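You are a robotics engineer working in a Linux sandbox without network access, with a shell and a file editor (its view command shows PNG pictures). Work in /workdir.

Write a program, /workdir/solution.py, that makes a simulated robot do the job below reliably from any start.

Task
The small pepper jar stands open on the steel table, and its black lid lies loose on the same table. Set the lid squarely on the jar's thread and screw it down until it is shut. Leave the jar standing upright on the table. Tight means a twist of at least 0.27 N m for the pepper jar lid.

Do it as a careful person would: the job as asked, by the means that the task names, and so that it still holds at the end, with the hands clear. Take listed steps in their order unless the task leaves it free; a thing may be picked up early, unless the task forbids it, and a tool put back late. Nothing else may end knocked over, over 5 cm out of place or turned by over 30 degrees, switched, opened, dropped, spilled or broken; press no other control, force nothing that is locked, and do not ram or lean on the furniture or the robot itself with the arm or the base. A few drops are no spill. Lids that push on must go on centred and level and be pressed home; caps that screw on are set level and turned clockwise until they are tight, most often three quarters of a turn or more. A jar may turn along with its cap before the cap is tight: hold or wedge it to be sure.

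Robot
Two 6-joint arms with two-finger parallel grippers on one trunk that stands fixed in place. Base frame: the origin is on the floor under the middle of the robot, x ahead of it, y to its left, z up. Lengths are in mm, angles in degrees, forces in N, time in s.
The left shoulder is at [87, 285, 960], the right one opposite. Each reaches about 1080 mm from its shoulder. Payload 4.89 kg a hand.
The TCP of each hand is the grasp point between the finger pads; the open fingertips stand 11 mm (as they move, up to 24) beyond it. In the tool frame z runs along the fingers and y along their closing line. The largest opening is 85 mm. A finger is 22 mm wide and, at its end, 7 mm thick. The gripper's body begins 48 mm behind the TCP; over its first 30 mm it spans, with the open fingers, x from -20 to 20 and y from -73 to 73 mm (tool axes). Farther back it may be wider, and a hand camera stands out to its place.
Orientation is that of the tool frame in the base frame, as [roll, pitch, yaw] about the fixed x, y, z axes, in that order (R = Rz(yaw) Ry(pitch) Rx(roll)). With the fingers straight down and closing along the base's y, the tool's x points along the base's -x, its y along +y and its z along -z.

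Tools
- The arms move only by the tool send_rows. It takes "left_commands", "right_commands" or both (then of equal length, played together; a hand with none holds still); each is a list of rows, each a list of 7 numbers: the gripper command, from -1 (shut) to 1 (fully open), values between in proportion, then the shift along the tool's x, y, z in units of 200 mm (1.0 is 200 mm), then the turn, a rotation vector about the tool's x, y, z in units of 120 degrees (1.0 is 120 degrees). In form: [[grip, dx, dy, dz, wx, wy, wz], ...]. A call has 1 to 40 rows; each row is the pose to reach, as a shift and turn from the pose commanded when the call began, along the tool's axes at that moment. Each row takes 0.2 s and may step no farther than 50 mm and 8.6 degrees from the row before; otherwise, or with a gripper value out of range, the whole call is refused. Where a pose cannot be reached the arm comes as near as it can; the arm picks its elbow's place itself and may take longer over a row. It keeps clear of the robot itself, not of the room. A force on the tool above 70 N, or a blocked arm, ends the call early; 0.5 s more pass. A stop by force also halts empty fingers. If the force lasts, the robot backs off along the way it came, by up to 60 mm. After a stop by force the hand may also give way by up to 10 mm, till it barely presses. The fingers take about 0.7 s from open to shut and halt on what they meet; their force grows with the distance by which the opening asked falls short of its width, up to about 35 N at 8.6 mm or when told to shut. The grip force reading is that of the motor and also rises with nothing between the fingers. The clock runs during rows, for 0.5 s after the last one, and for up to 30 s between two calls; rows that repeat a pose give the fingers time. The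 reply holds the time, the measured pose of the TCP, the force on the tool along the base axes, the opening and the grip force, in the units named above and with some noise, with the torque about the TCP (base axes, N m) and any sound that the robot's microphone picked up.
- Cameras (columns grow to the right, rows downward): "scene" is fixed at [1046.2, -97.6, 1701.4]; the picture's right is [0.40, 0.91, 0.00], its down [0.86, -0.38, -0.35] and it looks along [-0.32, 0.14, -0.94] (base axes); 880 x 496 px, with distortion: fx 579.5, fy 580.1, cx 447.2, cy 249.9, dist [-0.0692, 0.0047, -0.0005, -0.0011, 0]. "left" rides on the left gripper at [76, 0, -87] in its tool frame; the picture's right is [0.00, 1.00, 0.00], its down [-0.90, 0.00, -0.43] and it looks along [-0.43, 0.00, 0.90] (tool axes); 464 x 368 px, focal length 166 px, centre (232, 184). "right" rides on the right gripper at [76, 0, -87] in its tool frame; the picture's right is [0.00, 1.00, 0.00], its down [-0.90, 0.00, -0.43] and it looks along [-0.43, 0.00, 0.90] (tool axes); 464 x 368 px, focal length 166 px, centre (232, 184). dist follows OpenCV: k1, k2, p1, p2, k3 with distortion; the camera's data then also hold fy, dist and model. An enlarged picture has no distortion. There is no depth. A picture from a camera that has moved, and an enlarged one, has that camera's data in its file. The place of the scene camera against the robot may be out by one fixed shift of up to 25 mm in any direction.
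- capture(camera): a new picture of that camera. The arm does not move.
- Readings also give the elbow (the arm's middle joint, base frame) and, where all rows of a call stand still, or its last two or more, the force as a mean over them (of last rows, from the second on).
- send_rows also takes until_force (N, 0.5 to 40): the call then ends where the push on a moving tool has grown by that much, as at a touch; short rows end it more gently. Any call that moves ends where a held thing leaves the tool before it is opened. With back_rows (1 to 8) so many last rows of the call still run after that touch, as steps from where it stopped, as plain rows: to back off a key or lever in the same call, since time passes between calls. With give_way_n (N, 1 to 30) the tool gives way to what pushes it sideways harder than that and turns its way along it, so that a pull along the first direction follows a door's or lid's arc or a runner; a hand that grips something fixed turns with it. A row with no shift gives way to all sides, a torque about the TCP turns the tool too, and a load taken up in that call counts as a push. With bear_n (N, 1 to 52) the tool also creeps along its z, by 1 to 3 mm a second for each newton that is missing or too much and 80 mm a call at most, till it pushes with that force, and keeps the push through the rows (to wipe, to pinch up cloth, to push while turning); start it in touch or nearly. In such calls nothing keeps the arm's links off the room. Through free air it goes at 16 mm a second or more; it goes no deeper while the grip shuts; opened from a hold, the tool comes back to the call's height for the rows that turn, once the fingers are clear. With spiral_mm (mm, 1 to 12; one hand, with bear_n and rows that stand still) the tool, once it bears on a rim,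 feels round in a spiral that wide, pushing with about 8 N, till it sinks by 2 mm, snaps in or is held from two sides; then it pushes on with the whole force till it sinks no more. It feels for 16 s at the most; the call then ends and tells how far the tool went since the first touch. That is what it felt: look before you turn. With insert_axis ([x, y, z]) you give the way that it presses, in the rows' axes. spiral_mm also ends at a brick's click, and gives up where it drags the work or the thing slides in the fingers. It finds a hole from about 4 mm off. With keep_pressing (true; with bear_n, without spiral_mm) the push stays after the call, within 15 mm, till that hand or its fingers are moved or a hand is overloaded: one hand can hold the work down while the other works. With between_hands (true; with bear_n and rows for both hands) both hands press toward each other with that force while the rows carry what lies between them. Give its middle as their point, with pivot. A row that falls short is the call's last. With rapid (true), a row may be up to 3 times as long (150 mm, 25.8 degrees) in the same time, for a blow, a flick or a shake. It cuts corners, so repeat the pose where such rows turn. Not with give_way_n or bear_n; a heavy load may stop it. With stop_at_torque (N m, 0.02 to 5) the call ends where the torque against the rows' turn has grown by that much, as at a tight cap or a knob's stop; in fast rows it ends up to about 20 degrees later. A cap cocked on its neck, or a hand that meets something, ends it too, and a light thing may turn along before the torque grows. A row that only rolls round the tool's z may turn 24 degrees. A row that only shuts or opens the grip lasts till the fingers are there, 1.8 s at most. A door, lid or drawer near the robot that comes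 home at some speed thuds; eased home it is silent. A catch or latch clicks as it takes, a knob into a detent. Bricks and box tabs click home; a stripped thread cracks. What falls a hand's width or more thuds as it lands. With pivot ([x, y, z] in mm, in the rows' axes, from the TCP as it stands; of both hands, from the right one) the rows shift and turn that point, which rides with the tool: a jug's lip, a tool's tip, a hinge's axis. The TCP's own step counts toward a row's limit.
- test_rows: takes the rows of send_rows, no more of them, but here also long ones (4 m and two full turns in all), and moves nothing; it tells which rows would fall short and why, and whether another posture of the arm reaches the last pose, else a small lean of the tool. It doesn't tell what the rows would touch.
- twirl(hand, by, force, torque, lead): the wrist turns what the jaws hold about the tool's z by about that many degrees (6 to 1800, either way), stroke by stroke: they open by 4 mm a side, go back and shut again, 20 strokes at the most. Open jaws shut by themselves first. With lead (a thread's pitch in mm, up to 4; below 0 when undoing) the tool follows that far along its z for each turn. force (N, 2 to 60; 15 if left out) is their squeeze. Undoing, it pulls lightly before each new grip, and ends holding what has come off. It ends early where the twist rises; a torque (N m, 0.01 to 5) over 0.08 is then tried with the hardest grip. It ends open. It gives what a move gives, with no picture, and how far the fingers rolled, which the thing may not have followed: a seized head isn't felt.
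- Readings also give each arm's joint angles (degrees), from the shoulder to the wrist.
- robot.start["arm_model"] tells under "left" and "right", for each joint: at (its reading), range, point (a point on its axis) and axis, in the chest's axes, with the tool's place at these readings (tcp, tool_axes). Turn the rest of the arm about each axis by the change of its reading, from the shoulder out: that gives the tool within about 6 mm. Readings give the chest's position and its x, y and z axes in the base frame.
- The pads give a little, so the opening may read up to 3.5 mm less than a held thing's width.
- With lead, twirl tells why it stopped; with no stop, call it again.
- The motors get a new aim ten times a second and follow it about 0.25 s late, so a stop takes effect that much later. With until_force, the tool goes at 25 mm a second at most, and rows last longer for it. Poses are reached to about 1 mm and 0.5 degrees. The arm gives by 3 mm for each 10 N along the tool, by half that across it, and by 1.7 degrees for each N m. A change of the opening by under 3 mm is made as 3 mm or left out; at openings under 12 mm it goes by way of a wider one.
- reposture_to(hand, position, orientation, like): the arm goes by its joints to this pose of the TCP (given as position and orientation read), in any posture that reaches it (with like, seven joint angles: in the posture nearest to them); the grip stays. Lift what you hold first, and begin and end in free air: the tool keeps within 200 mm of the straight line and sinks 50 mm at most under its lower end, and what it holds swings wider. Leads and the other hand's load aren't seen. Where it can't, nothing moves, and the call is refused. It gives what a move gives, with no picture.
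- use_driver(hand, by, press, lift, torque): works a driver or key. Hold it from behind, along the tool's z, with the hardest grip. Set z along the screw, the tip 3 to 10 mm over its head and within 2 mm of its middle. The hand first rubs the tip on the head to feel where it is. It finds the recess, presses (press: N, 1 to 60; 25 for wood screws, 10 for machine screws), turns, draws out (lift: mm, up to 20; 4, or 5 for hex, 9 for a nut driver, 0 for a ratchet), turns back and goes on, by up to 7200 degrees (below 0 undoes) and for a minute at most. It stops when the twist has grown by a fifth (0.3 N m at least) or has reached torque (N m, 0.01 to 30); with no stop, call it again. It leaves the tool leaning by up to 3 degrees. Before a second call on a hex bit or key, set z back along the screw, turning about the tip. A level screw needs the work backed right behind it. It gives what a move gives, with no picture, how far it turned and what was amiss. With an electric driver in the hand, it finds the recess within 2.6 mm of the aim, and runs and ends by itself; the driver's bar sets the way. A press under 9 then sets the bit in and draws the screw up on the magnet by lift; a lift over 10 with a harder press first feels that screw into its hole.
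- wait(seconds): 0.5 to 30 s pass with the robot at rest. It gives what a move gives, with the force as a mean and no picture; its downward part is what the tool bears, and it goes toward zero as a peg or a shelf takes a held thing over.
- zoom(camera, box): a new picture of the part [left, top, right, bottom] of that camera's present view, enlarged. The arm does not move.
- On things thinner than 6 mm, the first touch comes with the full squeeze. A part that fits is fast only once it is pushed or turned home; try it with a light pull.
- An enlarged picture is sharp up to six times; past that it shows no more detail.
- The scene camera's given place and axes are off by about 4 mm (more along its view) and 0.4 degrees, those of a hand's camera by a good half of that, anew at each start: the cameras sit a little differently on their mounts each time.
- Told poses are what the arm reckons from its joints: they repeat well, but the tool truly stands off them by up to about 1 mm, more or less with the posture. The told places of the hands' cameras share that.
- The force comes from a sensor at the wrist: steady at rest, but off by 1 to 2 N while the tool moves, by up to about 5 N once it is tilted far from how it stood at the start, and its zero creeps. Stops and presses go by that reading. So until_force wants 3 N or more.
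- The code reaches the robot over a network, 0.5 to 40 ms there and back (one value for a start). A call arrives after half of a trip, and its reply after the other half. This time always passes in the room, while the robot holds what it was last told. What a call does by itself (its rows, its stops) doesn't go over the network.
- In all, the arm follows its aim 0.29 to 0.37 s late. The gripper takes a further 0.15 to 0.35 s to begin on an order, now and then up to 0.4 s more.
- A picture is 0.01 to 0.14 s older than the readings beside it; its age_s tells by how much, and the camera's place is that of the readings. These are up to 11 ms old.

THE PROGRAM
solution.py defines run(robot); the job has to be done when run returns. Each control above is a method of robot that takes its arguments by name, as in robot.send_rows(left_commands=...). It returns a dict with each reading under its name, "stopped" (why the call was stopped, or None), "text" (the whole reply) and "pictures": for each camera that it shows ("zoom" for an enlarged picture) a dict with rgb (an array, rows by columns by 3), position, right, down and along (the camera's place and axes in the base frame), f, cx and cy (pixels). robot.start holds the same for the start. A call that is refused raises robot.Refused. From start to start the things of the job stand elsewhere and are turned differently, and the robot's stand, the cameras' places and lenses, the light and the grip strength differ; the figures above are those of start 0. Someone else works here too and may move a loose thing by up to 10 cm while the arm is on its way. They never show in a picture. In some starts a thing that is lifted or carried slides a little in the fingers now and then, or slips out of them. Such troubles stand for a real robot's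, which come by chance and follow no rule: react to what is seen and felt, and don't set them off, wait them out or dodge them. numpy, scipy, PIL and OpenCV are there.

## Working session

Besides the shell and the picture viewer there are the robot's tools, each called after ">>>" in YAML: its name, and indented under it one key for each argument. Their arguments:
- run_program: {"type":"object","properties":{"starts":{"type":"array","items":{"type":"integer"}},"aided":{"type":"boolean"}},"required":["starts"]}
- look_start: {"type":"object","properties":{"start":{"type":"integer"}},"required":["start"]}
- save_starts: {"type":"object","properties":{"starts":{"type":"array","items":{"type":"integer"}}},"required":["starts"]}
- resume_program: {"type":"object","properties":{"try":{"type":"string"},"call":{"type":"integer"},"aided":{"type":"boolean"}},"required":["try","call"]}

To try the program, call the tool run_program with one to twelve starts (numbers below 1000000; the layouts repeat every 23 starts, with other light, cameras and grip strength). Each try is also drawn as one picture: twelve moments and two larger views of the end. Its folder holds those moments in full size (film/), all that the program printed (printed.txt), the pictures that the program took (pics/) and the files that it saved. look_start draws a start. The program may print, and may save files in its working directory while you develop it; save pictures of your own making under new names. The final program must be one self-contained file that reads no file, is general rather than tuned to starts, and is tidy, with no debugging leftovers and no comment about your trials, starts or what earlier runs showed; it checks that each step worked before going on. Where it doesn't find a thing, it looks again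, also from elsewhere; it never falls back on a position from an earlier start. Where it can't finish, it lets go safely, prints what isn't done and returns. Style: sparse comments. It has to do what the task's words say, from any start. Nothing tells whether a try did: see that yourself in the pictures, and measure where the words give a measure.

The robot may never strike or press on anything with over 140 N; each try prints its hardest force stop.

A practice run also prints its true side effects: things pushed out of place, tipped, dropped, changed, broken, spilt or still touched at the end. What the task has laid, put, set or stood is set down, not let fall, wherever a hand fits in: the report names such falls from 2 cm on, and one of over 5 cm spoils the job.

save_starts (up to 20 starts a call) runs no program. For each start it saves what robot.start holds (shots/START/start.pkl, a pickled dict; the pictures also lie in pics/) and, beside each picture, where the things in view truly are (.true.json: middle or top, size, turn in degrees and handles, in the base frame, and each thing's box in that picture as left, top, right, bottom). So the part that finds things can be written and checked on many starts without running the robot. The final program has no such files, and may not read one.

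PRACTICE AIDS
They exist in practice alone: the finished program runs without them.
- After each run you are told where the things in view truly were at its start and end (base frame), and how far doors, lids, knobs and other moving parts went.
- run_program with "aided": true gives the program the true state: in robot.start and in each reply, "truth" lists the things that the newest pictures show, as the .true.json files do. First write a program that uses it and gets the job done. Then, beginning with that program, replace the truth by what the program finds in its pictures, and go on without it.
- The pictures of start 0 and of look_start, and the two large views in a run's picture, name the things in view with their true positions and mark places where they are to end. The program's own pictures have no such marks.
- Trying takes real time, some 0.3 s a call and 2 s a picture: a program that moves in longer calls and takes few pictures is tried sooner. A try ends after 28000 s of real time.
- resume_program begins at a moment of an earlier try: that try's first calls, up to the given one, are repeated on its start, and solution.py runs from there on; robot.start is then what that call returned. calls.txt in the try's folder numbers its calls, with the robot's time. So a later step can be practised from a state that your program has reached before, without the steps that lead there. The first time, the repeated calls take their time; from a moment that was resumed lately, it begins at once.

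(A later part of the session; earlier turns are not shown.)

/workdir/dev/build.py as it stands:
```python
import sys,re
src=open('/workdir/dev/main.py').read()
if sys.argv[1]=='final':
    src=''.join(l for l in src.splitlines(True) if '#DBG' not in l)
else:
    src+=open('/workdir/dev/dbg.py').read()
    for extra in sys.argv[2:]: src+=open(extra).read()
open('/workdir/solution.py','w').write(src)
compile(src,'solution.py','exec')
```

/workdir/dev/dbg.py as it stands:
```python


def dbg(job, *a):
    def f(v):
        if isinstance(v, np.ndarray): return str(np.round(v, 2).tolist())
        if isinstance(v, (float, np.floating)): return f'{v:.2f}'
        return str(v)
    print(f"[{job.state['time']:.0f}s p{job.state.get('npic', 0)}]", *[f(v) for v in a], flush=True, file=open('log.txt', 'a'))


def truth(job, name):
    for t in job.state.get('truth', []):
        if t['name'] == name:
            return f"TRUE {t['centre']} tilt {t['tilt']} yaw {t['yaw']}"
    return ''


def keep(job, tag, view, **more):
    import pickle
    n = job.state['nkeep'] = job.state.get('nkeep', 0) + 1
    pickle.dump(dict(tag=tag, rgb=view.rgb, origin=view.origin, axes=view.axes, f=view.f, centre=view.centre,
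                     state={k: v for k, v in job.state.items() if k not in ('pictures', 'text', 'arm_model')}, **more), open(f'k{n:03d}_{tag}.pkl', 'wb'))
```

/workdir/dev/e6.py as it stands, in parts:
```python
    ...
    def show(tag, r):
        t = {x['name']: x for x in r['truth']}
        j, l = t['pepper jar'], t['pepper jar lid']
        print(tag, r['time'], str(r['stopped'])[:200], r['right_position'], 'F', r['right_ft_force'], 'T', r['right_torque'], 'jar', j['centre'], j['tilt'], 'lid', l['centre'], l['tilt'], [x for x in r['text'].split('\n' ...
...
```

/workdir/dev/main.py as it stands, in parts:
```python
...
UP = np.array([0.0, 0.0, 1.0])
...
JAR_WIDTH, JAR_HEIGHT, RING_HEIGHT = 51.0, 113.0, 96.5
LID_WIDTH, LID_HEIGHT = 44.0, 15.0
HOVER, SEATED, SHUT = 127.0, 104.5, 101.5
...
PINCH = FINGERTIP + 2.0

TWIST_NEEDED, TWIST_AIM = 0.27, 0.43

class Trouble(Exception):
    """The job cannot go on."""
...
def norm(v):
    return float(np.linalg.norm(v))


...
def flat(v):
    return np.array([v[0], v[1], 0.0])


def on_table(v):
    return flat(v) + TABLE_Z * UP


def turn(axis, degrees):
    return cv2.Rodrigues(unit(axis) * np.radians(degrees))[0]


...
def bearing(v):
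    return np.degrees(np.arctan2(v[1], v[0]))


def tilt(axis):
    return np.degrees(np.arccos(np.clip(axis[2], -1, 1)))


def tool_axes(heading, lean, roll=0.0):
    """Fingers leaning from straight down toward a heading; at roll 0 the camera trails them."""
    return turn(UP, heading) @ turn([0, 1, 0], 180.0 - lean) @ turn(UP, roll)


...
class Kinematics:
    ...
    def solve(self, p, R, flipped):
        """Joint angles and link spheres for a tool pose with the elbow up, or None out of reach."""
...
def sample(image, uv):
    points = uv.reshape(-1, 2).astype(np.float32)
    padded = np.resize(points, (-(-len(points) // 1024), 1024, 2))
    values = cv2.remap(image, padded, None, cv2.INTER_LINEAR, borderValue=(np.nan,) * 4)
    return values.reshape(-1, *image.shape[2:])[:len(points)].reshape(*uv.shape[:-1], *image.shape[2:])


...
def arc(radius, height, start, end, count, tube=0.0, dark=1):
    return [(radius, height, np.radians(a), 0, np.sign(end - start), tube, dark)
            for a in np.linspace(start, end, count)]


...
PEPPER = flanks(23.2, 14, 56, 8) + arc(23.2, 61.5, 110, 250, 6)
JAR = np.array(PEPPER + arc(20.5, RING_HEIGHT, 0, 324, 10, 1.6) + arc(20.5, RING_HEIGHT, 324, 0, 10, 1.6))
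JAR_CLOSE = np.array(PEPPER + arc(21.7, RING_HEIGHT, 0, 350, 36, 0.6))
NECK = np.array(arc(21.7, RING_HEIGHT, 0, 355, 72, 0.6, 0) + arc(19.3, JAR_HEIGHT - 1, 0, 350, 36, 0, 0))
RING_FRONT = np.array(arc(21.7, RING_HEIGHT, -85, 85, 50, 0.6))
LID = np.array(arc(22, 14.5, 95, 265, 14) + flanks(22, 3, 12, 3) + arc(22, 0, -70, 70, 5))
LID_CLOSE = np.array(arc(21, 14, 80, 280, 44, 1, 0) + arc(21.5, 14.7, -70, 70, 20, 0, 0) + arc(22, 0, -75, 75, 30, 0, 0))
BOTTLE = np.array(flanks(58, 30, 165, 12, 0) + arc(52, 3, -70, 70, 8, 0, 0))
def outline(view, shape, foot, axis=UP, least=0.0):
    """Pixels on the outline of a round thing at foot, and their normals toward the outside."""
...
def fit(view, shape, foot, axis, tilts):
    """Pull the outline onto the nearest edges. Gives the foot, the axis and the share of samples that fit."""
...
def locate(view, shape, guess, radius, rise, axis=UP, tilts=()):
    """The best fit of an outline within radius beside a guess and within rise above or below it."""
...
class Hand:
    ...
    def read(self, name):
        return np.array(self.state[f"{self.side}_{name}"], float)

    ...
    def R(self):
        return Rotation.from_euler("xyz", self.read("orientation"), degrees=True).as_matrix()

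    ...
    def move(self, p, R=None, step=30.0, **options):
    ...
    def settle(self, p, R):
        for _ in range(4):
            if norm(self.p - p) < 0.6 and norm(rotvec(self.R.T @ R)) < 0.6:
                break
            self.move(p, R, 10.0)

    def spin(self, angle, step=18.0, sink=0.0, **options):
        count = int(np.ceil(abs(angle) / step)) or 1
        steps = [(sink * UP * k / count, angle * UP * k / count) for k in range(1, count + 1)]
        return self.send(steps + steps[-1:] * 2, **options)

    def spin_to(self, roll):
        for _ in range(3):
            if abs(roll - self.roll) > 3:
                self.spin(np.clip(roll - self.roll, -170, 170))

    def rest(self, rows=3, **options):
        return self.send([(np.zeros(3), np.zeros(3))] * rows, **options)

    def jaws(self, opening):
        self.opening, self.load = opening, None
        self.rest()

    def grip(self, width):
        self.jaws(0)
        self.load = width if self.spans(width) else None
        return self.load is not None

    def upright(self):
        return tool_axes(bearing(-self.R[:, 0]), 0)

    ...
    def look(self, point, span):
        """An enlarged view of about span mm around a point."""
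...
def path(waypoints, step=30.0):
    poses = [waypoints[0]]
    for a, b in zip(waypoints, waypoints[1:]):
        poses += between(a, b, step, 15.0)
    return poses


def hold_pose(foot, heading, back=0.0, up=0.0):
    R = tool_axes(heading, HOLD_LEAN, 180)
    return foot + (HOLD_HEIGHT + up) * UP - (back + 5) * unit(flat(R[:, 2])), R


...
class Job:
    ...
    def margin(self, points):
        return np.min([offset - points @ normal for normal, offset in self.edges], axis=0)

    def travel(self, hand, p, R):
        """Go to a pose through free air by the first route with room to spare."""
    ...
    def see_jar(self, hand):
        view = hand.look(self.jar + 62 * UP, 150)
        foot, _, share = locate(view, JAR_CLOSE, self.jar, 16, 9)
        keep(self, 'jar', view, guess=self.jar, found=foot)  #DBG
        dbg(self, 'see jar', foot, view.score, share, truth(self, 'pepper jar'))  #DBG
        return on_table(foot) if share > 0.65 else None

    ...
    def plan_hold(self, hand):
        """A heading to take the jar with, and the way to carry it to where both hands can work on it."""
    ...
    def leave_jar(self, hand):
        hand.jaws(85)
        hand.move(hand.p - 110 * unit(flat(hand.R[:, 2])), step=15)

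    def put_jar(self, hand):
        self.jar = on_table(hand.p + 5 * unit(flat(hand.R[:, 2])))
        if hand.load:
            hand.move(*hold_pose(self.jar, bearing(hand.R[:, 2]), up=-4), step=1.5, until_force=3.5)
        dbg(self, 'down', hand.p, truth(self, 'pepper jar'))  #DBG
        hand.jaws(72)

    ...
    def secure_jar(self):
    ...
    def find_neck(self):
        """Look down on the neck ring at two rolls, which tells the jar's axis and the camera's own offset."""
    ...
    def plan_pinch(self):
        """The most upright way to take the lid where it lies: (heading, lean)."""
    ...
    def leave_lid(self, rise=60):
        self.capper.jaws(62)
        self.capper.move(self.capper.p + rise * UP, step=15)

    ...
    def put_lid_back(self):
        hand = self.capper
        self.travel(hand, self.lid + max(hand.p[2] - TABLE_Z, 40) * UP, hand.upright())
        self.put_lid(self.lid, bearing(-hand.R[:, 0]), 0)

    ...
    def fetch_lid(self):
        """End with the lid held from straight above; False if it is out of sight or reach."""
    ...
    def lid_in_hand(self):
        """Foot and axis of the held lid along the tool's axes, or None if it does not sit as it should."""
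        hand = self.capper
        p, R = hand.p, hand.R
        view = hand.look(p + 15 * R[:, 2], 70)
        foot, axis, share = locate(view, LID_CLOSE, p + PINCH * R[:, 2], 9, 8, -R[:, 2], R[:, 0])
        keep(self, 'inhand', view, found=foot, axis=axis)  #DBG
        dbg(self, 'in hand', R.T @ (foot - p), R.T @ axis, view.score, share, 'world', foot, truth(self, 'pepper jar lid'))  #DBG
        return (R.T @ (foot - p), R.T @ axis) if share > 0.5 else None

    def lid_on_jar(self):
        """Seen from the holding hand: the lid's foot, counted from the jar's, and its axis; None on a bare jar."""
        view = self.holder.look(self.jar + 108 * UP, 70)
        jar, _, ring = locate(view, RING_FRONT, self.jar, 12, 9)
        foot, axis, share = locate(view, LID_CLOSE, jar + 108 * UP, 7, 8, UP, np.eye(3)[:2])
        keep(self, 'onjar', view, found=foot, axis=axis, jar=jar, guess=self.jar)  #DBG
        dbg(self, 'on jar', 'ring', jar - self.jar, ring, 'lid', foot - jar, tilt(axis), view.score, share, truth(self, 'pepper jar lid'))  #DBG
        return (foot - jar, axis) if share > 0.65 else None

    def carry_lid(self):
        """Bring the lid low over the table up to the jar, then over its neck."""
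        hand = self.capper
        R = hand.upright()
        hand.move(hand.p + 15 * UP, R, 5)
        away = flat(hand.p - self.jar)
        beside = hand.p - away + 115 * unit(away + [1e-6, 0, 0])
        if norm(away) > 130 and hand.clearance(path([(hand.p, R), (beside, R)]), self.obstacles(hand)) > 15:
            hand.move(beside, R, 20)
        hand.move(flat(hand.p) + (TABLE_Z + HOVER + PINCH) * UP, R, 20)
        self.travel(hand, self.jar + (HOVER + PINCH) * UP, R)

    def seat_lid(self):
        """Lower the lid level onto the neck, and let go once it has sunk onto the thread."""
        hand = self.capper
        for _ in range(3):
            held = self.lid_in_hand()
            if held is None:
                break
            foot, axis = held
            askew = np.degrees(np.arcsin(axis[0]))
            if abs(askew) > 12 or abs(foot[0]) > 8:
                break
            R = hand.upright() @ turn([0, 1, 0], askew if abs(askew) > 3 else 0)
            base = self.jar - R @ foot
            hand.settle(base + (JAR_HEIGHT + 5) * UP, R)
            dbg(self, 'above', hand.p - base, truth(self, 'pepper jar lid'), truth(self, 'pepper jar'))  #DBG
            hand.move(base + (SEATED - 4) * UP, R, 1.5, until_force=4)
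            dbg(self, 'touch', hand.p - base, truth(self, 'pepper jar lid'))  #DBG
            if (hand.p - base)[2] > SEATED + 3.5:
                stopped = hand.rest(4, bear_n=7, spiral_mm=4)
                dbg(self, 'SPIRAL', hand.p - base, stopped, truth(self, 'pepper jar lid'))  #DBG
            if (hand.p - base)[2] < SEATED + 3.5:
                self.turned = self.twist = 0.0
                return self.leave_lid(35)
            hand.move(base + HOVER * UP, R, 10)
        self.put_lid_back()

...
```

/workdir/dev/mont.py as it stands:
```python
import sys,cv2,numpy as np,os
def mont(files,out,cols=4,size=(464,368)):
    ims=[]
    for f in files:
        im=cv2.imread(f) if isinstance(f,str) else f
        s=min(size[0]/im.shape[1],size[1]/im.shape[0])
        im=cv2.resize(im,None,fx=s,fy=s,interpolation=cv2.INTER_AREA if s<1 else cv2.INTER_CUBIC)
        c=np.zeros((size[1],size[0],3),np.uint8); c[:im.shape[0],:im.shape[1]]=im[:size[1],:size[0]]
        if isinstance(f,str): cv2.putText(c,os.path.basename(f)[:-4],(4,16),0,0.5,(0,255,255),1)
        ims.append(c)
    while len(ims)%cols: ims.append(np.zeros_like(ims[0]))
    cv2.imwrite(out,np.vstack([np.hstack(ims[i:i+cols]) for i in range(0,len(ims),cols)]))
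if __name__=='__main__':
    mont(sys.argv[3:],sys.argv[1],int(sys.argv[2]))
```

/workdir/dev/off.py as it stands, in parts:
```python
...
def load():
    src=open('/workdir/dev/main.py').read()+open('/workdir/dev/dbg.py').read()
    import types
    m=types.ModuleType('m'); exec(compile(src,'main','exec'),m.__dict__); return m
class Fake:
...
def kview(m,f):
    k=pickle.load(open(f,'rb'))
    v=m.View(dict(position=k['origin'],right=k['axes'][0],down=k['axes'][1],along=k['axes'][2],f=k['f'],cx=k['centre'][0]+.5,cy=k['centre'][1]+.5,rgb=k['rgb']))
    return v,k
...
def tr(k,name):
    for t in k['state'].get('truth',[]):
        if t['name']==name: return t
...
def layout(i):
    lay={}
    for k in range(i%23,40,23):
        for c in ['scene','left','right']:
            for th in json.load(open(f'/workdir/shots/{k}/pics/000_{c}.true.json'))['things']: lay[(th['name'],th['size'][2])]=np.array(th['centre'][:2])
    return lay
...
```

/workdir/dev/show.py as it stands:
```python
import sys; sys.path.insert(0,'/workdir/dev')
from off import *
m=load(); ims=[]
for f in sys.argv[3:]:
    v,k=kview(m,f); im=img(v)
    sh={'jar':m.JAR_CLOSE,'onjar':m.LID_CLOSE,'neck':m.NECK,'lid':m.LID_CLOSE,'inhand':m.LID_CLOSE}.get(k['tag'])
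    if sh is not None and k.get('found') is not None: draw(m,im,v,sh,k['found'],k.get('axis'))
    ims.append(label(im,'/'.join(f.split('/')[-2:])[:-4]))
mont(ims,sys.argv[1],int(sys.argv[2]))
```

View /workdir/dev/a.png

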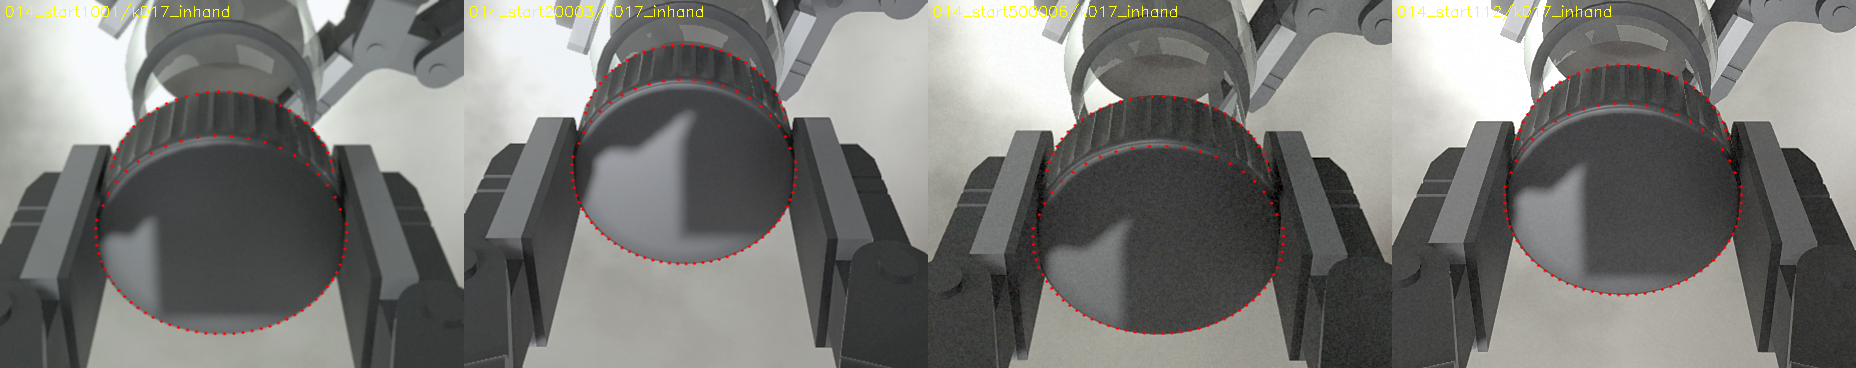

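```bash
cd /workdir
cat > /tmp/h.py <<'E'
import sys; sys.path.insert(0,'/workdir/dev')
from off import *
from scipy.spatial.transform import Rotation
m=load(); np.set_printoptions(precision=2,suppress=True)
fs=sorted(glob.glob('runs/01[34]_start*/k*_inhand.pkl'))
K=[kview(m,f) for f in fs]
A=m.arc
shapes={'old':m.LID_CLOSE,
 'nonear':np.array(A(21,14,80,280,44,1,0)+A(22,0,-75,75,30,0,0)),
 'far21.6':np.array(A(20.6,14,80,280,44,1,0)+A(21.8,0,-75,75,30,0,0)),
 'near13.5':np.array(A(21,14,80,280,44,1,0)+A(22,13.5,-70,70,20,0,0)+A(22,0,-75,75,30,0,0)),
 'near15':np.array(A(21,14,80,280,44,1,0)+A(21,15,-70,70,20,0,0)+A(22,0,-75,75,30,0,0))}
for n,sh in shapes.items():
  for tl in (1,0):
    out=[]
    for v,k in K:
        p=np.array(k['state']['right_position']); R=Rotation.from_euler('xyz',k['state']['right_orientation'],degrees=True).as_matrix()
        f,a,s=m.fit(v,sh,k['found'],-R[:,2],R[:,0] if tl else ())
        f,a,s=m.fit(v,sh,f,a,R[:,0] if tl else ())
        t=tr(k,'pepper jar lid'); e=R.T@(f-np.array(t['centre'])+[0,0,7.5]) if t else np.full(3,np.nan)
        out.append([*(R.T@(f-p))[:2],np.degrees((R.T@a)[0]),s,*e])
    out=np.array(out); print(n,tl,'mean',np.nanmean(out,0),'sd',np.nanstd(out,0))
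E
python3 /tmp/h.py
cat > /tmp/i.py <<'E'
import sys; sys.path.insert(0,'/workdir/dev')
from off import *
m=load(); np.set_printoptions(precision=2,suppress=True)
res={0:[],1:[],2:[]}
for d in sorted(glob.glob('runs/01[234]_start*')):
    for n,f in enumerate(sorted(glob.glob(d+'/k*_onjar.pkl'))):
        v,k=kview(m,f); jar=k['jar']
        def shade(r,hs):
            return np.nanmedian(m.sample(v.smooth,m.outline(v,np.array(sum([m.arc(r,h,-50,50,15) for h in hs],[])),jar)[0]))
        res[n].append(shade(22,(113,115,117))-shade(22,(86,88)))
for n in res: print(n,np.sort(res[n]))
E
python3 /tmp/i.py
```

```text
old 1 mean [-0.65  0.04  0.86  0.87 -0.07  0.15  0.9 ] sd [0.5  0.17 0.74 0.04 0.22 0.56 0.39]
old 0 mean [-0.38  0.02  0.    0.84  0.23  0.13  0.58] sd [0.5  0.17 0.   0.04 0.24 0.55 0.4 ]
nonear 1 mean [-0.5   0.04  0.3   0.9   0.12  0.15  0.69] sd [0.51 0.16 0.4  0.04 0.22 0.55 0.4 ]
nonear 0 mean [-0.41  0.04  0.    0.89  0.2   0.15  0.6 ] sd [0.49 0.16 0.   0.04 0.25 0.55 0.39]
far21.6 1 mean [ 0.46  0.05 -0.18  0.93  1.06  0.15 -0.67] sd [0.52 0.16 0.42 0.03 0.23 0.56 0.37]
far21.6 0 mean [ 0.41  0.05  0.    0.93  1.01  0.16 -0.62] sd [0.49 0.16 0.   0.03 0.26 0.56 0.39]
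near13.5 1 mean [-0.02  0.07 -1.55  0.84  0.56  0.17  0.15] sd [0.53 0.16 0.65 0.04 0.3  0.55 0.46]
near13.5 0 mean [-0.45  0.04  0.    0.8   0.15  0.16  0.64] sd [0.49 0.17 0.   0.03 0.24 0.56 0.39]
near15 1 mean [-0.13  0.08 -1.09  0.83  0.44  0.19  0.31] sd [0.49 0.16 0.8  0.04 0.32 0.55 0.54]
near15 0 mean [-0.45  0.05  0.    0.78  0.15  0.15  0.63] sd [0.5  0.16 0.   0.04 0.25 0.57 0.39]
0 [0.15 0.19 0.2  0.22 0.24 0.24 0.24 0.24 0.25 0.25 0.25 0.25 0.25 0.26
 0.26 0.26 0.26 0.26 0.27 0.27 0.27 0.27 0.28 0.28 0.29 0.29 0.29 0.3
 0.32 0.32 0.34]
1 [-1.05 -1.01 -1.   -1.   -0.99 -0.99 -0.98 -0.97 -0.97 -0.96 -0.96 -0.96
 -0.95 -0.95 -0.95 -0.95 -0.95 -0.94 -0.93 -0.93 -0.93 -0.93 -0.93 -0.89
 -0.89 -0.88 -0.85 -0.85 -0.85 -0.83 -0.8 ]
2 [-0.87 -0.86 -0.83 -0.83 -0.82 -0.82 -0.82 -0.82 -0.81 -0.81 -0.8  -0.8
 -0.8  -0.79 -0.79 -0.77 -0.76 -0.76 -0.76 -0.75 -0.75 -0.73 -0.71 -0.66
 -0.57 -0.55 -0.49 -0.45 -0.44 -0.39 -0.27]
```

```bash
cd /workdir && cat > /tmp/h.py <<'E'
import sys,re; sys.path.insert(0,'/workdir/dev')
from off import *
from scipy.spatial.transform import Rotation
m=load(); np.set_printoptions(precision=2,suppress=True)
A=m.arc
sh=np.array(A(21,14,80,280,44,1,0)+A(22,0,-75,75,30,0,0))
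RF=np.array(A(21.7,96.5,-70,70,40,0.6,0))
for f in sorted(glob.glob('runs/01[34]_start*/k*_inhand.pkl')):
    v,k=kview(m,f); t=open(f.rsplit('/',1)[0]+'/log.txt').read()
    jar=np.array(eval(re.search(r'axis (\[.*?\])',t).group(1))); touch=np.array(eval(re.search(r'touch (\[.*?\])',t).group(1))); above=np.array(eval(re.search(r'above (\[.*?\])',t).group(1)))
    p=np.array(k['state']['right_position']); R=Rotation.from_euler('xyz',k['state']['right_orientation'],degrees=True).as_matrix()
    fo,a,s=m.fit(v,sh,k['found'],-R[:,2],R[:,0])
    j,_,js=m.locate(v,RF,jar,3,1)
    ray=j+96.5*m.UP-v.origin; j2=j+ray*(720-j[2])/ray[2]
    lidpos=jar+above+(fo-k['found'])
    print(f.split('/')[1][4:],'ring',R.T@(j-jar),(R.T@(j2-jar))[:2],round(js,2),'lid vs jar',(R.T@(lidpos-jar))[:2],'vs ring',(R.T@(lidpos-j2))[:2],'MISS' if touch[2]>107 else '')
E
python3 /tmp/h.py
```

```text
start10 ring [ 0.11 -0.5   0.43] [ 0.33 -0.5 ] 0.82 lid vs jar [0.36 0.92] vs ring [0.02 1.42] MISS
start11 ring [-0.32 -0.13  1.63] [ 0.54 -0.13] 0.95 lid vs jar [ 0.88 -0.45] vs ring [ 0.34 -0.31] 
start12 ring [-0.    0.11  0.77] [0.42 0.11] 0.95 lid vs jar [ 0.18 -0.17] vs ring [-0.24 -0.28] 
start13 ring [-3.69 -1.99  2.82] [-2.16 -1.91] 0.78 lid vs jar [ 0.35 -0.43] vs ring [2.51 1.48] 
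start14 ring [ 0.01 -0.44  0.95] [ 0.54 -0.44] 0.97 lid vs jar [0.36 0.19] vs ring [-0.18  0.64] 
start15 ring [-0.04 -0.08  0.51] [ 0.23 -0.08] 0.9 lid vs jar [ 0.96 -0.19] vs ring [ 0.73 -0.11] 
start16 ring [-0.48  0.48  0.78] [-0.07  0.48] 0.72 lid vs jar [-0.65 -0.49] vs ring [-0.59 -0.97] 
start17 ring [ 0.01 -0.12  1.59] [ 0.87 -0.14] 1.0 lid vs jar [ 0.64 -0.34] vs ring [-0.23 -0.2 ] 
start18 ring [-0.26  0.12  1.02] [0.28 0.13] 0.9 lid vs jar [0.34 0.4 ] vs ring [0.07 0.27] 
start19 ring [-0.09  0.07  0.9 ] [0.4  0.08] 1.0 lid vs jar [-0.22 -0.48] vs ring [-0.62 -0.56] 
start7 ring [-0.3  -0.07  2.11] [ 0.83 -0.07] 1.0 lid vs jar [0.33 0.47] vs ring [-0.5   0.54] 
start9 ring [-0.43  0.19  1.88] [0.6  0.19] 1.0 lid vs jar [-0.08  0.44] vs ring [-0.68  0.25] 
start1000 ring [0.33 0.01 0.94] [0.85 0.02] 1.0 lid vs jar [ 1.1  -0.68] vs ring [ 0.25 -0.7 ] 
start1001 ring [0.22 0.02 1.15] [0.87 0.03] 1.0 lid vs jar [-0.4  0.9] vs ring [-1.27  0.87] 
start1002 ring [-0.53  0.13  1.19] [0.09 0.13] 0.88 lid vs jar [0.33 0.22] vs ring [0.24 0.09] 
start112 ring [ 0.43 -0.29  0.23] [ 0.55 -0.29] 0.9 lid vs jar [-0.15  0.9 ] vs ring [-0.7   1.19] MISS
start113 ring [-3.75 -1.72  2.28] [-2.53 -1.72] 0.75 lid vs jar [-0.35 -0.06] vs ring [2.19 1.67] 
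start114 ring [-0.39  0.24  1.54] [0.43 0.27] 0.97 lid vs jar [-0.53 -0.3 ] vs ring [-0.96 -0.57] 
start20001 ring [-0.47 -0.34  0.73] [-0.07 -0.34] 1.0 lid vs jar [-0.29  0.15] vs ring [-0.21  0.49] MISS
start20002 ring [-0.31 -0.21  0.65] [ 0.05 -0.2 ] 1.0 lid vs jar [-0.01  0.22] vs ring [-0.06  0.43] 
start20003 ring [-0.19 -0.23  1.31] [ 0.5  -0.22] 0.85 lid vs jar [-0.42 -0.17] vs ring [-0.92  0.04] 
start500004 ring [-0.81 -0.39  2.69] [ 0.64 -0.39] 1.0 lid vs jar [-0.69 -0.23] vs ring [-1.33  0.16] 
start500005 ring [-0.66  0.3   2.34] [0.63 0.29] 1.0 lid vs jar [ 0.94 -0.4 ] vs ring [ 0.31 -0.7 ] 
start500006 ring [-0.45  0.07  1.9 ] [0.6  0.06] 1.0 lid vs jar [-0.9  0.4] vs ring [-1.51  0.34] MISS
```

```bash
cd /workdir && python3 - <<'E'
s=open('dev/main.py').read()
def rep(a,b,n=1):
    global s
    assert s.count(a)==n,(a,s.count(a))
    s=s.replace(a,b)
rep("TWIST_NEEDED, TWIST_AIM = 0.27, 0.43","# Twists in N m. Tight is 0.27; the rest is margin for the torque sensor's noise.\nTWIST_BINDS, TWIST_ENOUGH, TWIST_AIM = 0.2, 0.35, 0.43")
rep("""JAR_CLOSE = np.array(PEPPER + arc(21.7, RING_HEIGHT, 0, 350, 36, 0.6))
""","""RING_FRONT = np.array(arc(21.7, RING_HEIGHT, -85, 85, 50, 0.6))
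JAR_CLOSE = np.vstack([PEPPER, RING_FRONT[::2]])
""")
rep("""0, 0))
RING_FRONT = np.array(arc(21.7, RING_HEIGHT, -85, 85, 50, 0.6))
""","""0, 0))
""")
rep("LID_CLOSE = np.array(arc(21, 14, 80, 280, 44, 1, 0) + arc(21.5, 14.7, -70, 70, 20, 0, 0) + arc(22, 0, -75, 75, 30, 0, 0))",
"LID_HELD = np.array(arc(21, 14, 80, 280, 44, 1, 0) + arc(22, 0, -75, 75, 30, 0, 0))\nLID_CLOSE = np.vstack([LID_HELD, arc(21.5, 14.7, -70, 70, 20, 0, 0)])")
rep("locate(view, LID_CLOSE, p + PINCH * R[:, 2], 9, 8, -R[:, 2], R[:, 0])","locate(view, LID_HELD, p + PINCH * R[:, 2], 10, 12, -R[:, 2], R[:, 0])")
rep("view = hand.look(p + 15 * R[:, 2], 70)","view = hand.look(p + 15 * R[:, 2], 78)")
i=s.index("        keep(self, 'inhand'"); j=s.index("    def carry_lid(self):")
s=s[:i]+'''        keep(self, 'inhand', view, found=foot, axis=axis)  #DBG
        dbg(self, 'in hand', R.T @ (foot - p), R.T @ axis, view.score, share, 'world', foot, truth(self, 'pepper jar lid'))  #DBG
        foot, askew = R.T @ (foot - p), np.degrees(np.arcsin(axis @ R[:, 0]))
        return (foot, askew) if share > 0.55 and abs(askew) < 12 and abs(foot[0]) < 9 and foot[2] > 12 else None

    def lid_on_jar(self):
        """Seen from the holding hand: the lid's foot, counted from the jar's, and its tilt; None on a bare jar."""
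        view = self.holder.look(self.jar + 108 * UP, 70)
        jar, _, ring = locate(view, RING_FRONT, self.jar, 12, 9)
        mouth, shoulder = [np.nanmedian(sample(view.smooth, outline(view, np.array(arc(22, h, -50, 50, 30)), jar)[0]))
                           for h in (JAR_HEIGHT + 1, RING_HEIGHT - 10)]
        dbg(self, 'mouth', mouth - shoulder, 'ring', jar - self.jar, ring)  #DBG
        if mouth > shoulder - 0.15:
            return None
        foot, axis, share = locate(view, LID_CLOSE, jar + 108 * UP, 8, 9, UP, np.eye(3)[:2])
        keep(self, 'onjar', view, found=foot, axis=axis, jar=jar, guess=self.jar)  #DBG
        dbg(self, 'on jar', 'lid', foot - jar, tilt(axis), view.score, share, truth(self, 'pepper jar lid'))  #DBG
        return foot - jar, tilt(axis)

'''+s[j:]
rep('''"""Foot and axis of the held lid along the tool's axes, or None if it does not sit as it should."""''','''"""The held lid's foot along the tool's axes and its tilt, or None if it has slid too far."""''')
i=s.index("    def seat_lid(self):")
s=s[:i]+'''    def lower_lid(self, base, R):
        """Lower the lid until it bears, feeling for the neck if it rests on the rim. True once it has sunk."""
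        hand = self.capper
        hand.settle(base + (JAR_HEIGHT + 5) * UP, R)
        dbg(self, 'above', hand.p - base, truth(self, 'pepper jar lid'), truth(self, 'pepper jar'))  #DBG
        for feel in (False, False, True):
            if feel:
                stopped = hand.rest(4, bear_n=7, spiral_mm=4)
                dbg(self, 'SPIRAL', hand.p - base, stopped, truth(self, 'pepper jar lid'))  #DBG
            else:
                hand.move(base + (SEATED - 4) * UP, R, 1.5, until_force=3.5)
                dbg(self, 'touch', hand.p - base, truth(self, 'pepper jar lid'))  #DBG
            if (hand.p - base)[2] < SEATED + 3:
                return True
        return False

    def seat_lid(self):
        """Set the held lid level on the thread; if that fails, put it back to be picked up anew."""
        hand = self.capper
        self.turned = self.twist = 0.0
        for _ in range(3):
            held = self.lid_in_hand()
            if held is None:
                break
            foot, askew = held
            R = hand.upright() @ turn([0, 1, 0], askew if abs(askew) > 2 else 0)
            base = self.jar - R @ foot
            if self.lower_lid(base, R):
                return self.leave_lid(35)
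            hand.move(base + HOVER * UP, R, 10)
        self.put_lid_back()

    def grip_on_jar(self, foot, roll):
        hand = self.capper
        hand.jaws(62)
        if norm(flat(hand.p - self.jar)) > 20:
            self.travel(hand, self.jar + (HOVER + PINCH + 30) * UP, tool_axes(bearing(self.jar - hand.kin.base), 0))
        hand.spin_to(roll)
        R, p = hand.upright(), self.jar + foot + PINCH * UP
        hand.move(p + 20 * UP, R, 12)
        if not hand.move(p, R, 5, until_force=5):
            hand.settle(p, R)
        if norm(hand.p - p) < 4 and hand.grip(LID_WIDTH):
            return True
        self.leave_lid(35)
        return False

    def screw(self, height):
        """One clockwise stroke. It ends when the lid is tight or binds early, or at the wrist's limit."""
        hand = self.capper
        idle = hand.read("torque")[2]
        if not self.grip_on_jar(height * UP, -165):
            return
        idle = (idle + hand.read("torque")[2]) / 2
        start, firm, self.twist = hand.roll - self.turned, 0, 0.0
        for _ in range(40):
            early = self.turned < 150 and height > SHUT + 1.5
            if self.twist > (TWIST_BINDS if early else TWIST_AIM) or firm > 3 or hand.roll > 165:
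                break
            angle, step = (70, 9) if early else (20, 3) if self.twist < 0.1 else (4, 2)
            angle = min(angle, 170 - hand.roll)
            stopped = hand.spin(angle, step, angle / 90, stop_at_torque=0.25)
            self.turned, self.twist = hand.roll - start, hand.read("torque")[2] - idle
            firm += self.twist > TWIST_ENOUGH
            dbg(self, 'screw', self.turned, self.twist, hand.read('ft_force'), hand.p[2], self.holder.read('torque')[2], self.holder.read('finger_gap'), str(stopped)[:30], truth(self, 'pepper jar lid'), truth(self, 'pepper jar'))  #DBG
        self.leave_lid(35)

    def take_off(self, foot):
        """Undo a lid that does not sit square and lift it over the neck."""
        hand = self.capper
        angle = min(self.turned + 30, 320) if self.turned else 0
        if not self.grip_on_jar(foot, angle / 2):
            return False
        for part in range(int(np.ceil(angle / 110))):
            hand.spin(-min(angle - 110 * part, 110), 9, -1)
        self.turned = 0.0
        if hand.move(hand.p + (HOVER - foot[2]) * UP, step=3, until_force=6):
            self.turned = 180.0
            self.leave_lid(35)
            return False
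        return True

    def cap(self):
        """Take the next step that the state of the jar calls for. True once it is shut and tight."""
        seen = self.lid_on_jar()
        if seen is None:
            if self.fetch_lid():
                self.carry_lid()
                self.seat_lid()
            else:
                self.leave_jar(self.holder)
            return False
        foot, askew = seen
        square = askew < 3.5 and foot[2] < SEATED + 2.5
        shut = square and foot[2] < SHUT + 1.5
        if shut and self.twist > TWIST_ENOUGH:
            return True
        if shut or square and self.twist < TWIST_BINDS:
            self.screw(foot[2])
        elif self.take_off(foot):
            self.seat_lid()
        return False

    def work(self):
        for _ in range(14):
            try:
                if not self.holder.load:
                    self.secure_jar()
                    self.find_neck()
                if self.cap():
                    break
            except Slipped:
                self.leave_lid()
                self.lid = None
        else:
            raise Trouble("the lid is not screwed on tight")
        self.capper.move(self.capper.p + 90 * UP)
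        self.leave_jar(self.holder)
        if self.see_jar(self.holder) is None:
            raise Trouble("the lid is tight, but the jar was not seen standing upright")

    def let_go(self):
        """Set down whatever is still held, and back away from it."""
        for hand in (self.capper, self.holder):
            if hand.load == LID_WIDTH:
                hand.load = None
                hand.move(on_table(hand.p), step=5, until_force=4)
                self.leave_lid(90)
            elif hand.load == JAR_WIDTH:
                self.put_jar(hand)
                self.leave_jar(hand)


def run(robot):
    job = Job(robot)
    try:
        job.work()
    except (Trouble, robot.Refused) as trouble:
        print(f"Not done: {trouble}.")
        with suppress(Slipped, robot.Refused):
            job.let_go()
'''
open('dev/main.py','w').write(s)
s=open('dev/show.py').read()
s=s.replace("'inhand':m.LID_CLOSE","'inhand':m.LID_HELD")
open('dev/show.py','w').write(s)
E
cat > dev/mc.py <<'E'
# offline Monte-Carlo of the planners with displaced things
import sys,re,time; sys.path.insert(0,'/workdir/dev')
from off import *
from multiprocessing import Pool
m=load(); m.dbg=lambda *a:None
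cv2.setNumThreads(1)
LAY={}
for f in glob.glob('/workdir/runs/01[234]_start*/*.txt'):
    t=open(f).read()
    if 'survey jar' not in t: continue
    i=int(re.search(r'start(\d+)',f).group(1))%23
    g=lambda p:np.array(eval(re.search(p+r' (\[.*?\])',t).group(1)))
    e=eval(re.search(r'edges (\[.*\])',t).group(1))
    b=[np.array([*v,720.]) for k,v in layout(i).items() if k[0][0]=='r'] or [np.array([985,346,720.])]
    LAY[i]=(g('survey jar'),g('survey lid'),b,e)
def job(i):
    j=m.Job(Fake(i)); jar,lid,b,e=LAY[i]
    j.jar,j.lid,j.bottles=jar.copy(),lid.copy(),b
    j.edges=[(np.array([-1.,0,0]),e[0][0]),(np.array([0,-1.,0]),e[1][0]-15)]
    return j
def setpose(j,h,p,R,flipped):
    from scipy.spatial.transform import Rotation
    j.state[h.side+'_position']=list(p); j.state[h.side+'_orientation']=list(Rotation.from_matrix(R).as_euler('xyz',degrees=True))
    j.state[h.side+'_joint angles']=list(np.insert(h.kin.solve(p,R,flipped)[0],2,0))
def one(a):
    i,seed=a; r=np.random.default_rng(seed*100+i); j=job(i)
    for _ in range(100):
        j=job(i); d=m.turn(m.UP,r.uniform(0,360))[:,0]*r.uniform(40,100)
        if seed%2: j.jar=j.jar+d
        else: j.lid=j.lid+d
        if m.norm(j.jar-j.lid)>60 and min(j.margin(j.jar),j.margin(j.lid))>35 and all(m.norm(j.jar-b)>100 for b in j.bottles): break
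    t=time.time(); tag=f'{i} {seed} jar {j.jar[:2].round()} lid {j.lid[:2].round()} b {j.bottles[0][:2]}'
    for h in (j.holder,j.capper):
        legs=j.plan_hold(h)
        if legs: break
    else: return 'NOHOLD '+tag
    if h is j.capper: return f'right {tag} {legs[-1][0][:2]}'
    j.jar=legs[-1][0]; setpose(j,h,*m.hold_pose(*legs[-1]),True); j.capper.opening=66; j.state['right_finger_gap']=66; j.state['left_finger_gap']=51; h.opening=0
    plan=j.plan_pinch()
    if plan is None: return 'NOPINCH '+tag
    return f'ok {tag} {plan[1]} {time.time()-t:.1f}'
if __name__=='__main__':
    with Pool(2) as p: out=p.map(one,[(i,s) for i in sorted(LAY) for s in range(int(sys.argv[1]))])
    print(len(out),'cases',len(LAY),'layouts; slowest ok',max(float(o.split()[-1]) for o in out if o[:2]=='ok'))
    for o in out:
        if o[:2]!='ok': print(o)
E
time python3 dev/mc.py 12
```

```text
264 cases 22 layouts; slowest ok 0.2
NOHOLD 1 1 jar [1083.  -31.] lid [950. -70.] b [832. 514.]
NOHOLD 1 5 jar [1103.  -12.] lid [950. -70.] b [832. 514.]
NOHOLD 1 7 jar [1111.  -55.] lid [950. -70.] b [832. 514.]
NOHOLD 1 8 jar [1025.  -10.] lid [950.  -4.] b [832. 514.]
NOHOLD 1 9 jar [1009. -105.] lid [950. -70.] b [832. 514.]
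NOHOLD 1 11 jar [1059.  -39.] lid [950. -70.] b [832. 514.]
NOPINCH 3 0 jar [780. 135.] lid [1047.  -42.] b [847. 396.]
NOPINCH 3 4 jar [780. 135.] lid [1042.   16.] b [847. 396.]
NOHOLD 10 1 jar [1054.   40.] lid [ 900. -120.] b [930. 346.]
NOHOLD 13 9 jar [882. 432.] lid [950. -70.] b [832. 533.]
NOHOLD 16 1 jar [873. 412.] lid [900. -70.] b [782. 485.]
NOHOLD 16 9 jar [859. 397.] lid [900. -70.] b [782. 485.]
NOHOLD 18 5 jar [940. 448.] lid [ 900. -125.] b [782. 452.]
NOHOLD 18 9 jar [917. 397.] lid [ 900. -125.] b [782. 452.]
NOHOLD 19 1 jar [1076.    2.] lid [1000. -120.] b [785. 346.]
NOPINCH 19 4 jar [995.  25.] lid [1086. -133.] b [785. 346.]
NOHOLD 19 9 jar [ 1.079e+03 -1.000e+00] lid [1000. -120.] b [785. 346.]
NOPINCH 22 10 jar [ 910. -105.] lid [1095. -110.] b [985. 346.]
real	0m22.527s
user	0m41.957s
sys	0m0.386s
```

```bash
cd /workdir
sed -i "s/sed 's\/.\* lid \\\\\[\/\[\/; s\/TRUE.\*\/\/')\"/sed 's\/.* lid \\\\[\/[\/; s\/TRUE.*\/\/') | \$(grep 'in hand' \$d\/log.txt | cut -d' ' -f5-8 | tr '\\\\n' ' ')\"/" dev/sum.sh; cat dev/sum.sh; python3 dev/build.py dbg
```

```text
#!/bin/bash
# one-line-ish summary per run folder
for d in $(ls -dv /workdir/runs/$1*); do
  echo "== $(basename $d) $(tail -1 $d/calls.txt | cut -d' ' -f1-3) $(cat $d/printed.txt | tail -2 | cut -c1-200) | plans $(grep -c '\] plan ' $d/log.txt) pinch $(grep -c '\] pinch' $d/log.txt) | $(grep '\] touch' $d/log.txt | cut -d' ' -f4-6 | tr '\n' ' ') | $(grep '\] screw' $d/log.txt | tail -1 | cut -d' ' -f4-5) | $(grep 'on jar' $d/log.txt | tail -1 | sed 's/.* lid \[/[/; s/TRUE.*//') | $(grep 'in hand' $d/log.txt | cut -d' ' -f5-8 | tr '\n' ' ')"
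  grep "SLIP\|STOP\|search\|SPIRAL" $d/log.txt | cut -c1-${2:-170}
done
```

>>> run_program:
  starts: [230,231,232,233,234,235,236,240,247,248,249,252]

```text
start 230: the program ran to its end; ended at 174 s after 100 calls; force stops 0; side effects: none; picture: runs/015_start230/film.png
truly, at the start (base frame, mm): pepper jar middle [1030.0, 169.0, 777.0], turned 125.0 degrees
truly, at the end (base frame, mm): pepper jar middle [805.0, 40.0, 777.0], turned 106.0 degrees; pepper jar lid middle [805.0, 40.0, 829.0], turned 96.0 degrees; rice wine bottle middle [1020.0, 346.0, 870.0], turned 0.0 degrees

start 231: the program ran to its end; ended at 170 s after 96 calls; force stops 0; side effects: none; picture: runs/015_start231/film.png
truly, at the start (base frame, mm): pepper jar middle [1020.0, -10.0, 777.0], turned 94.0 degrees; rice wine bottle middle [832.0, 514.0, 870.0], turned 0.0 degrees
truly, at the end (base frame, mm): pepper jar middle [809.0, 39.0, 777.0], turned 111.0 degrees; pepper jar lid middle [809.0, 39.0, 829.0], turned 96.0 degrees

start 232: the program ran to its end; ended at 170 s after 104 calls; force stops 0; side effects: none; picture: runs/015_start232/film.png
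truly, at the start (base frame, mm): pepper jar middle [773.0, 258.0, 777.0], turned 56.0 degrees; rice wine bottle middle [832.0, 520.0, 870.0], turned 0.0 degrees; rice wine bottle middle [846.0, 692.0, 890.0], turned 0.0 degrees
truly, at the end (base frame, mm): pepper jar middle [728.0, 158.0, 777.0], turned 67.0 degrees; pepper jar lid middle [728.0, 158.0, 829.0], turned 91.0 degrees; rice wine bottle middle [832.0, 520.0, 870.0], turned 0.0 degrees

start 233: the program ran to its end; ended at 170 s after 102 calls; force stops 0; side effects: none; picture: runs/015_start233/film.png
truly, at the start (base frame, mm): pepper jar middle [776.0, 133.0, 777.0], turned -113.0 degrees; rice wine bottle middle [847.0, 396.0, 870.0], turned 0.0 degrees; rice wine bottle middle [861.0, 568.0, 890.0], turned 0.0 degrees
truly, at the end (base frame, mm): pepper jar middle [791.0, 78.0, 777.0], turned -104.0 degrees; pepper jar lid middle [791.0, 78.0, 829.0], turned 93.0 degrees; rice wine bottle middle [847.0, 396.0, 870.0], turned 0.0 degrees

start 234: the program ran to its end; ended at 169 s after 98 calls; force stops 0; side effects: none; picture: runs/015_start234/film.png
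truly, at the start (base frame, mm): pepper jar middle [887.0, 137.0, 777.0], turned -126.0 degrees; rice wine bottle middle [832.0, 417.0, 870.0], turned 0.0 degrees; rice wine bottle middle [846.0, 589.0, 890.0], turned 0.0 degrees
truly, at the end (base frame, mm): pepper jar middle [786.0, 79.0, 777.0], turned -127.0 degrees; pepper jar lid middle [786.0, 79.0, 829.0], turned 86.0 degrees; rice wine bottle middle [832.0, 417.0, 870.0], turned 0.0 degrees

start 235: the program ran to its end; ended at 160 s after 96 calls; force stops 0; side effects: none; picture: runs/015_start235/film.png
truly, at the start (base frame, mm): pepper jar middle [819.0, -90.0, 777.0], turned 60.0 degrees; rice wine bottle middle [875.0, 396.0, 870.0], turned 0.0 degrees
truly, at the end (base frame, mm): pepper jar middle [727.0, -19.0, 777.0], turned 81.0 degrees; pepper jar lid middle [727.0, -19.0, 829.0], turned 100.0 degrees

start 236: the program ran to its end; ended at 165 s after 97 calls; force stops 0; side effects: none; picture: runs/015_start236/film.png
truly, at the start (base frame, mm): pepper jar middle [715.0, 88.0, 777.0], turned 128.0 degrees; rice wine bottle middle [820.0, 396.0, 870.0], turned 0.0 degrees; rice wine bottle middle [834.0, 568.0, 890.0], turned 0.0 degrees; pepper jar lid middle [900.0, -70.0, 728.0], turned 0.0 degrees
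truly, at the end (base frame, mm): pepper jar middle [722.0, 86.0, 777.0], turned 151.0 degrees; pepper jar lid middle [722.0, 86.0, 829.0], turned 95.0 degrees; rice wine bottle middle [820.0, 396.0, 870.0], turned 0.0 degrees

start 240: the program ran to its end; ended at 149 s after 87 calls; force stops 0; side effects: none; picture: runs/015_start240/film.png
truly, at the start (base frame, mm): pepper jar middle [989.0, 66.0, 777.0], turned 130.0 degrees; pepper jar lid middle [900.0, -120.0, 728.0], turned 0.0 degrees; rice wine bottle middle [930.0, 346.0, 870.0], turned 0.0 degrees
truly, at the end (base frame, mm): pepper jar middle [808.0, 38.0, 777.0], turned 123.0 degrees; pepper jar lid middle [808.0, 38.0, 829.0], turned 100.0 degrees; rice wine bottle middle [930.0, 346.0, 870.0], turned 0.0 degrees

start 247: the program ran to its end; ended at 172 s after 101 calls; force stops 0; side effects: none; picture: runs/015_start247/film.png
truly, at the start (base frame, mm): pepper jar middle [709.0, 202.0, 777.0], turned 107.0 degrees; rice wine bottle middle [782.0, 631.0, 870.0], turned 0.0 degrees
truly, at the end (base frame, mm): pepper jar middle [709.0, 180.0, 777.0], turned 124.0 degrees; pepper jar lid middle [709.0, 180.0, 829.0], turned 96.0 degrees

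start 248: the program ran to its end; ended at 156 s after 85 calls; force stops 0; side effects: none; picture: runs/015_start248/film.png
truly, at the start (base frame, mm): pepper jar middle [920.0, 358.0, 777.0], turned 167.0 degrees; rice wine bottle middle [782.0, 452.0, 870.0], turned 0.0 degrees; rice wine bottle middle [796.0, 624.0, 890.0], turned 0.0 degrees
truly, at the end (base frame, mm): pepper jar middle [732.0, 161.0, 777.0], turned 115.0 degrees; pepper jar lid middle [732.0, 161.0, 829.0], turned 96.0 degrees; rice wine bottle middle [782.0, 452.0, 870.0], turned 0.0 degrees

start 249: the program ran to its end; ended at 174 s after 99 calls; force stops 0; side effects: none; picture: runs/015_start249/film.png
truly, at the start (base frame, mm): pepper jar middle [995.0, 22.0, 777.0], turned 103.0 degrees; rice wine bottle middle [785.0, 346.0, 870.0], turned 0.0 degrees; rice wine bottle middle [799.0, 518.0, 890.0], turned 0.0 degrees
truly, at the end (base frame, mm): pepper jar middle [848.0, -20.0, 777.0], turned 92.0 degrees; pepper jar lid middle [848.0, -20.0, 829.0], turned 96.0 degrees; rice wine bottle middle [785.0, 346.0, 870.0], turned 0.0 degrees

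start 252: the program ran to its end; ended at 170 s after 98 calls; force stops 0; side effects: none; picture: runs/015_start252/film.png
truly, at the start (base frame, mm): pepper jar middle [905.0, -103.0, 777.0], turned -21.0 degrees; rice wine bottle middle [985.0, 346.0, 870.0], turned 0.0 degrees
truly, at the end (base frame, mm): pepper jar middle [844.0, -18.0, 777.0], turned 3.0 degrees; pepper jar lid middle [844.0, -18.0, 829.0], turned 100.0 degrees; rice wine bottle middle [985.0, 346.0, 870.0], turned 0.0 degrees
```

```bash
cd /workdir; dev/sum.sh 015
```

```text
== 015_start230 100 173.7 s  | plans 2 pinch 2 | [-0.1, 0.17, 104.63]  | 264.80 0.48 | [-0.92, 0.08, 101.77] 0.50 0.77 0.89  | [0.12, -0.21, 23.77] [0.0, 
== 015_start231 96 170.0 s  | plans 1 pinch 2 | [-0.49, -0.08, 104.02]  | 264.80 0.49 | [-0.33, 0.0, 101.49] 0.58 0.75 0.86  | [0.15, -0.1, 23.48] [0.01, 
== 015_start232 104 170.3 s  | plans 1 pinch 2 | [0.16, -0.15, 103.61]  | 261.30 0.44 | [-0.51, -0.05, 101.59] 0.29 0.77 0.85  | [-0.48, -0.07, 23.39] [0.01, 
== 015_start233 102 170.1 s  | plans 1 pinch 2 | [0.37, -0.29, 104.22]  | 265.20 0.51 | [-0.75, 0.03, 101.65] 0.39 0.73 0.88  | [-1.07, -0.27, 24.18] [0.01, 
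== 015_start234 98 168.6 s  | plans 1 pinch 2 | [-0.2, -0.46, 103.68]  | 265.00 0.47 | [-0.41, -0.12, 101.53] 0.51 0.78 0.85  | [-0.05, 0.01, 21.62] [0.01, 
== 015_start235 96 160.4 s  | plans 1 pinch 2 | [-0.07, 0.2, 104.7]  | 261.20 0.45 | [-0.03, 0.08, 101.41] 0.55 0.75 0.90  | [0.17, -0.19, 23.2] [-0.0, 
== 015_start236 97 164.6 s  | plans 1 pinch 2 | [-0.19, -0.52, 104.4]  | 264.90 0.49 | [-0.65, 0.02, 101.52] 0.68 0.76 0.87  | [0.2, -0.0, 24.1] [0.0, 
== 015_start240 87 149.4 s  | plans 1 pinch 1 | [0.11, -0.54, 104.3]  | 261.10 0.43 | [-0.33, -0.17, 101.58] 0.73 0.75 0.87  | [0.04, 0.15, 23.3] [-0.01, 
== 015_start247 101 171.9 s  | plans 1 pinch 2 | [-0.08, -0.15, 103.83]  | 265.10 0.52 | [-0.22, -0.12, 101.42] 0.47 0.71 0.80  | [-0.16, -0.11, 23.57] [0.01, 
== 015_start248 85 155.8 s  | plans 1 pinch 1 | [-0.01, 0.1, 104.12]  | 264.90 0.48 | [-0.43, -0.09, 101.44] 0.33 0.77 0.83  | [-0.42, -0.27, 23.68] [-0.0, 
== 015_start249 99 174.2 s  | plans 1 pinch 2 | [-0.11, -0.44, 104.48]  | 265.00 0.51 | [-0.13, -0.05, 101.26] 0.43 0.78 0.87  | [0.63, -0.01, 24.02] [-0.01, 
== 015_start252 98 169.5 s  | plans 1 pinch 2 | [0.37, 0.72, 113.48] [-0.53, -0.08, 105.08]  | 261.00 0.44 | [-0.25, 0.04, 101.52] 0.62 0.79 0.86  | [-1.52, -0.12, 22.92] [0.01, 
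```

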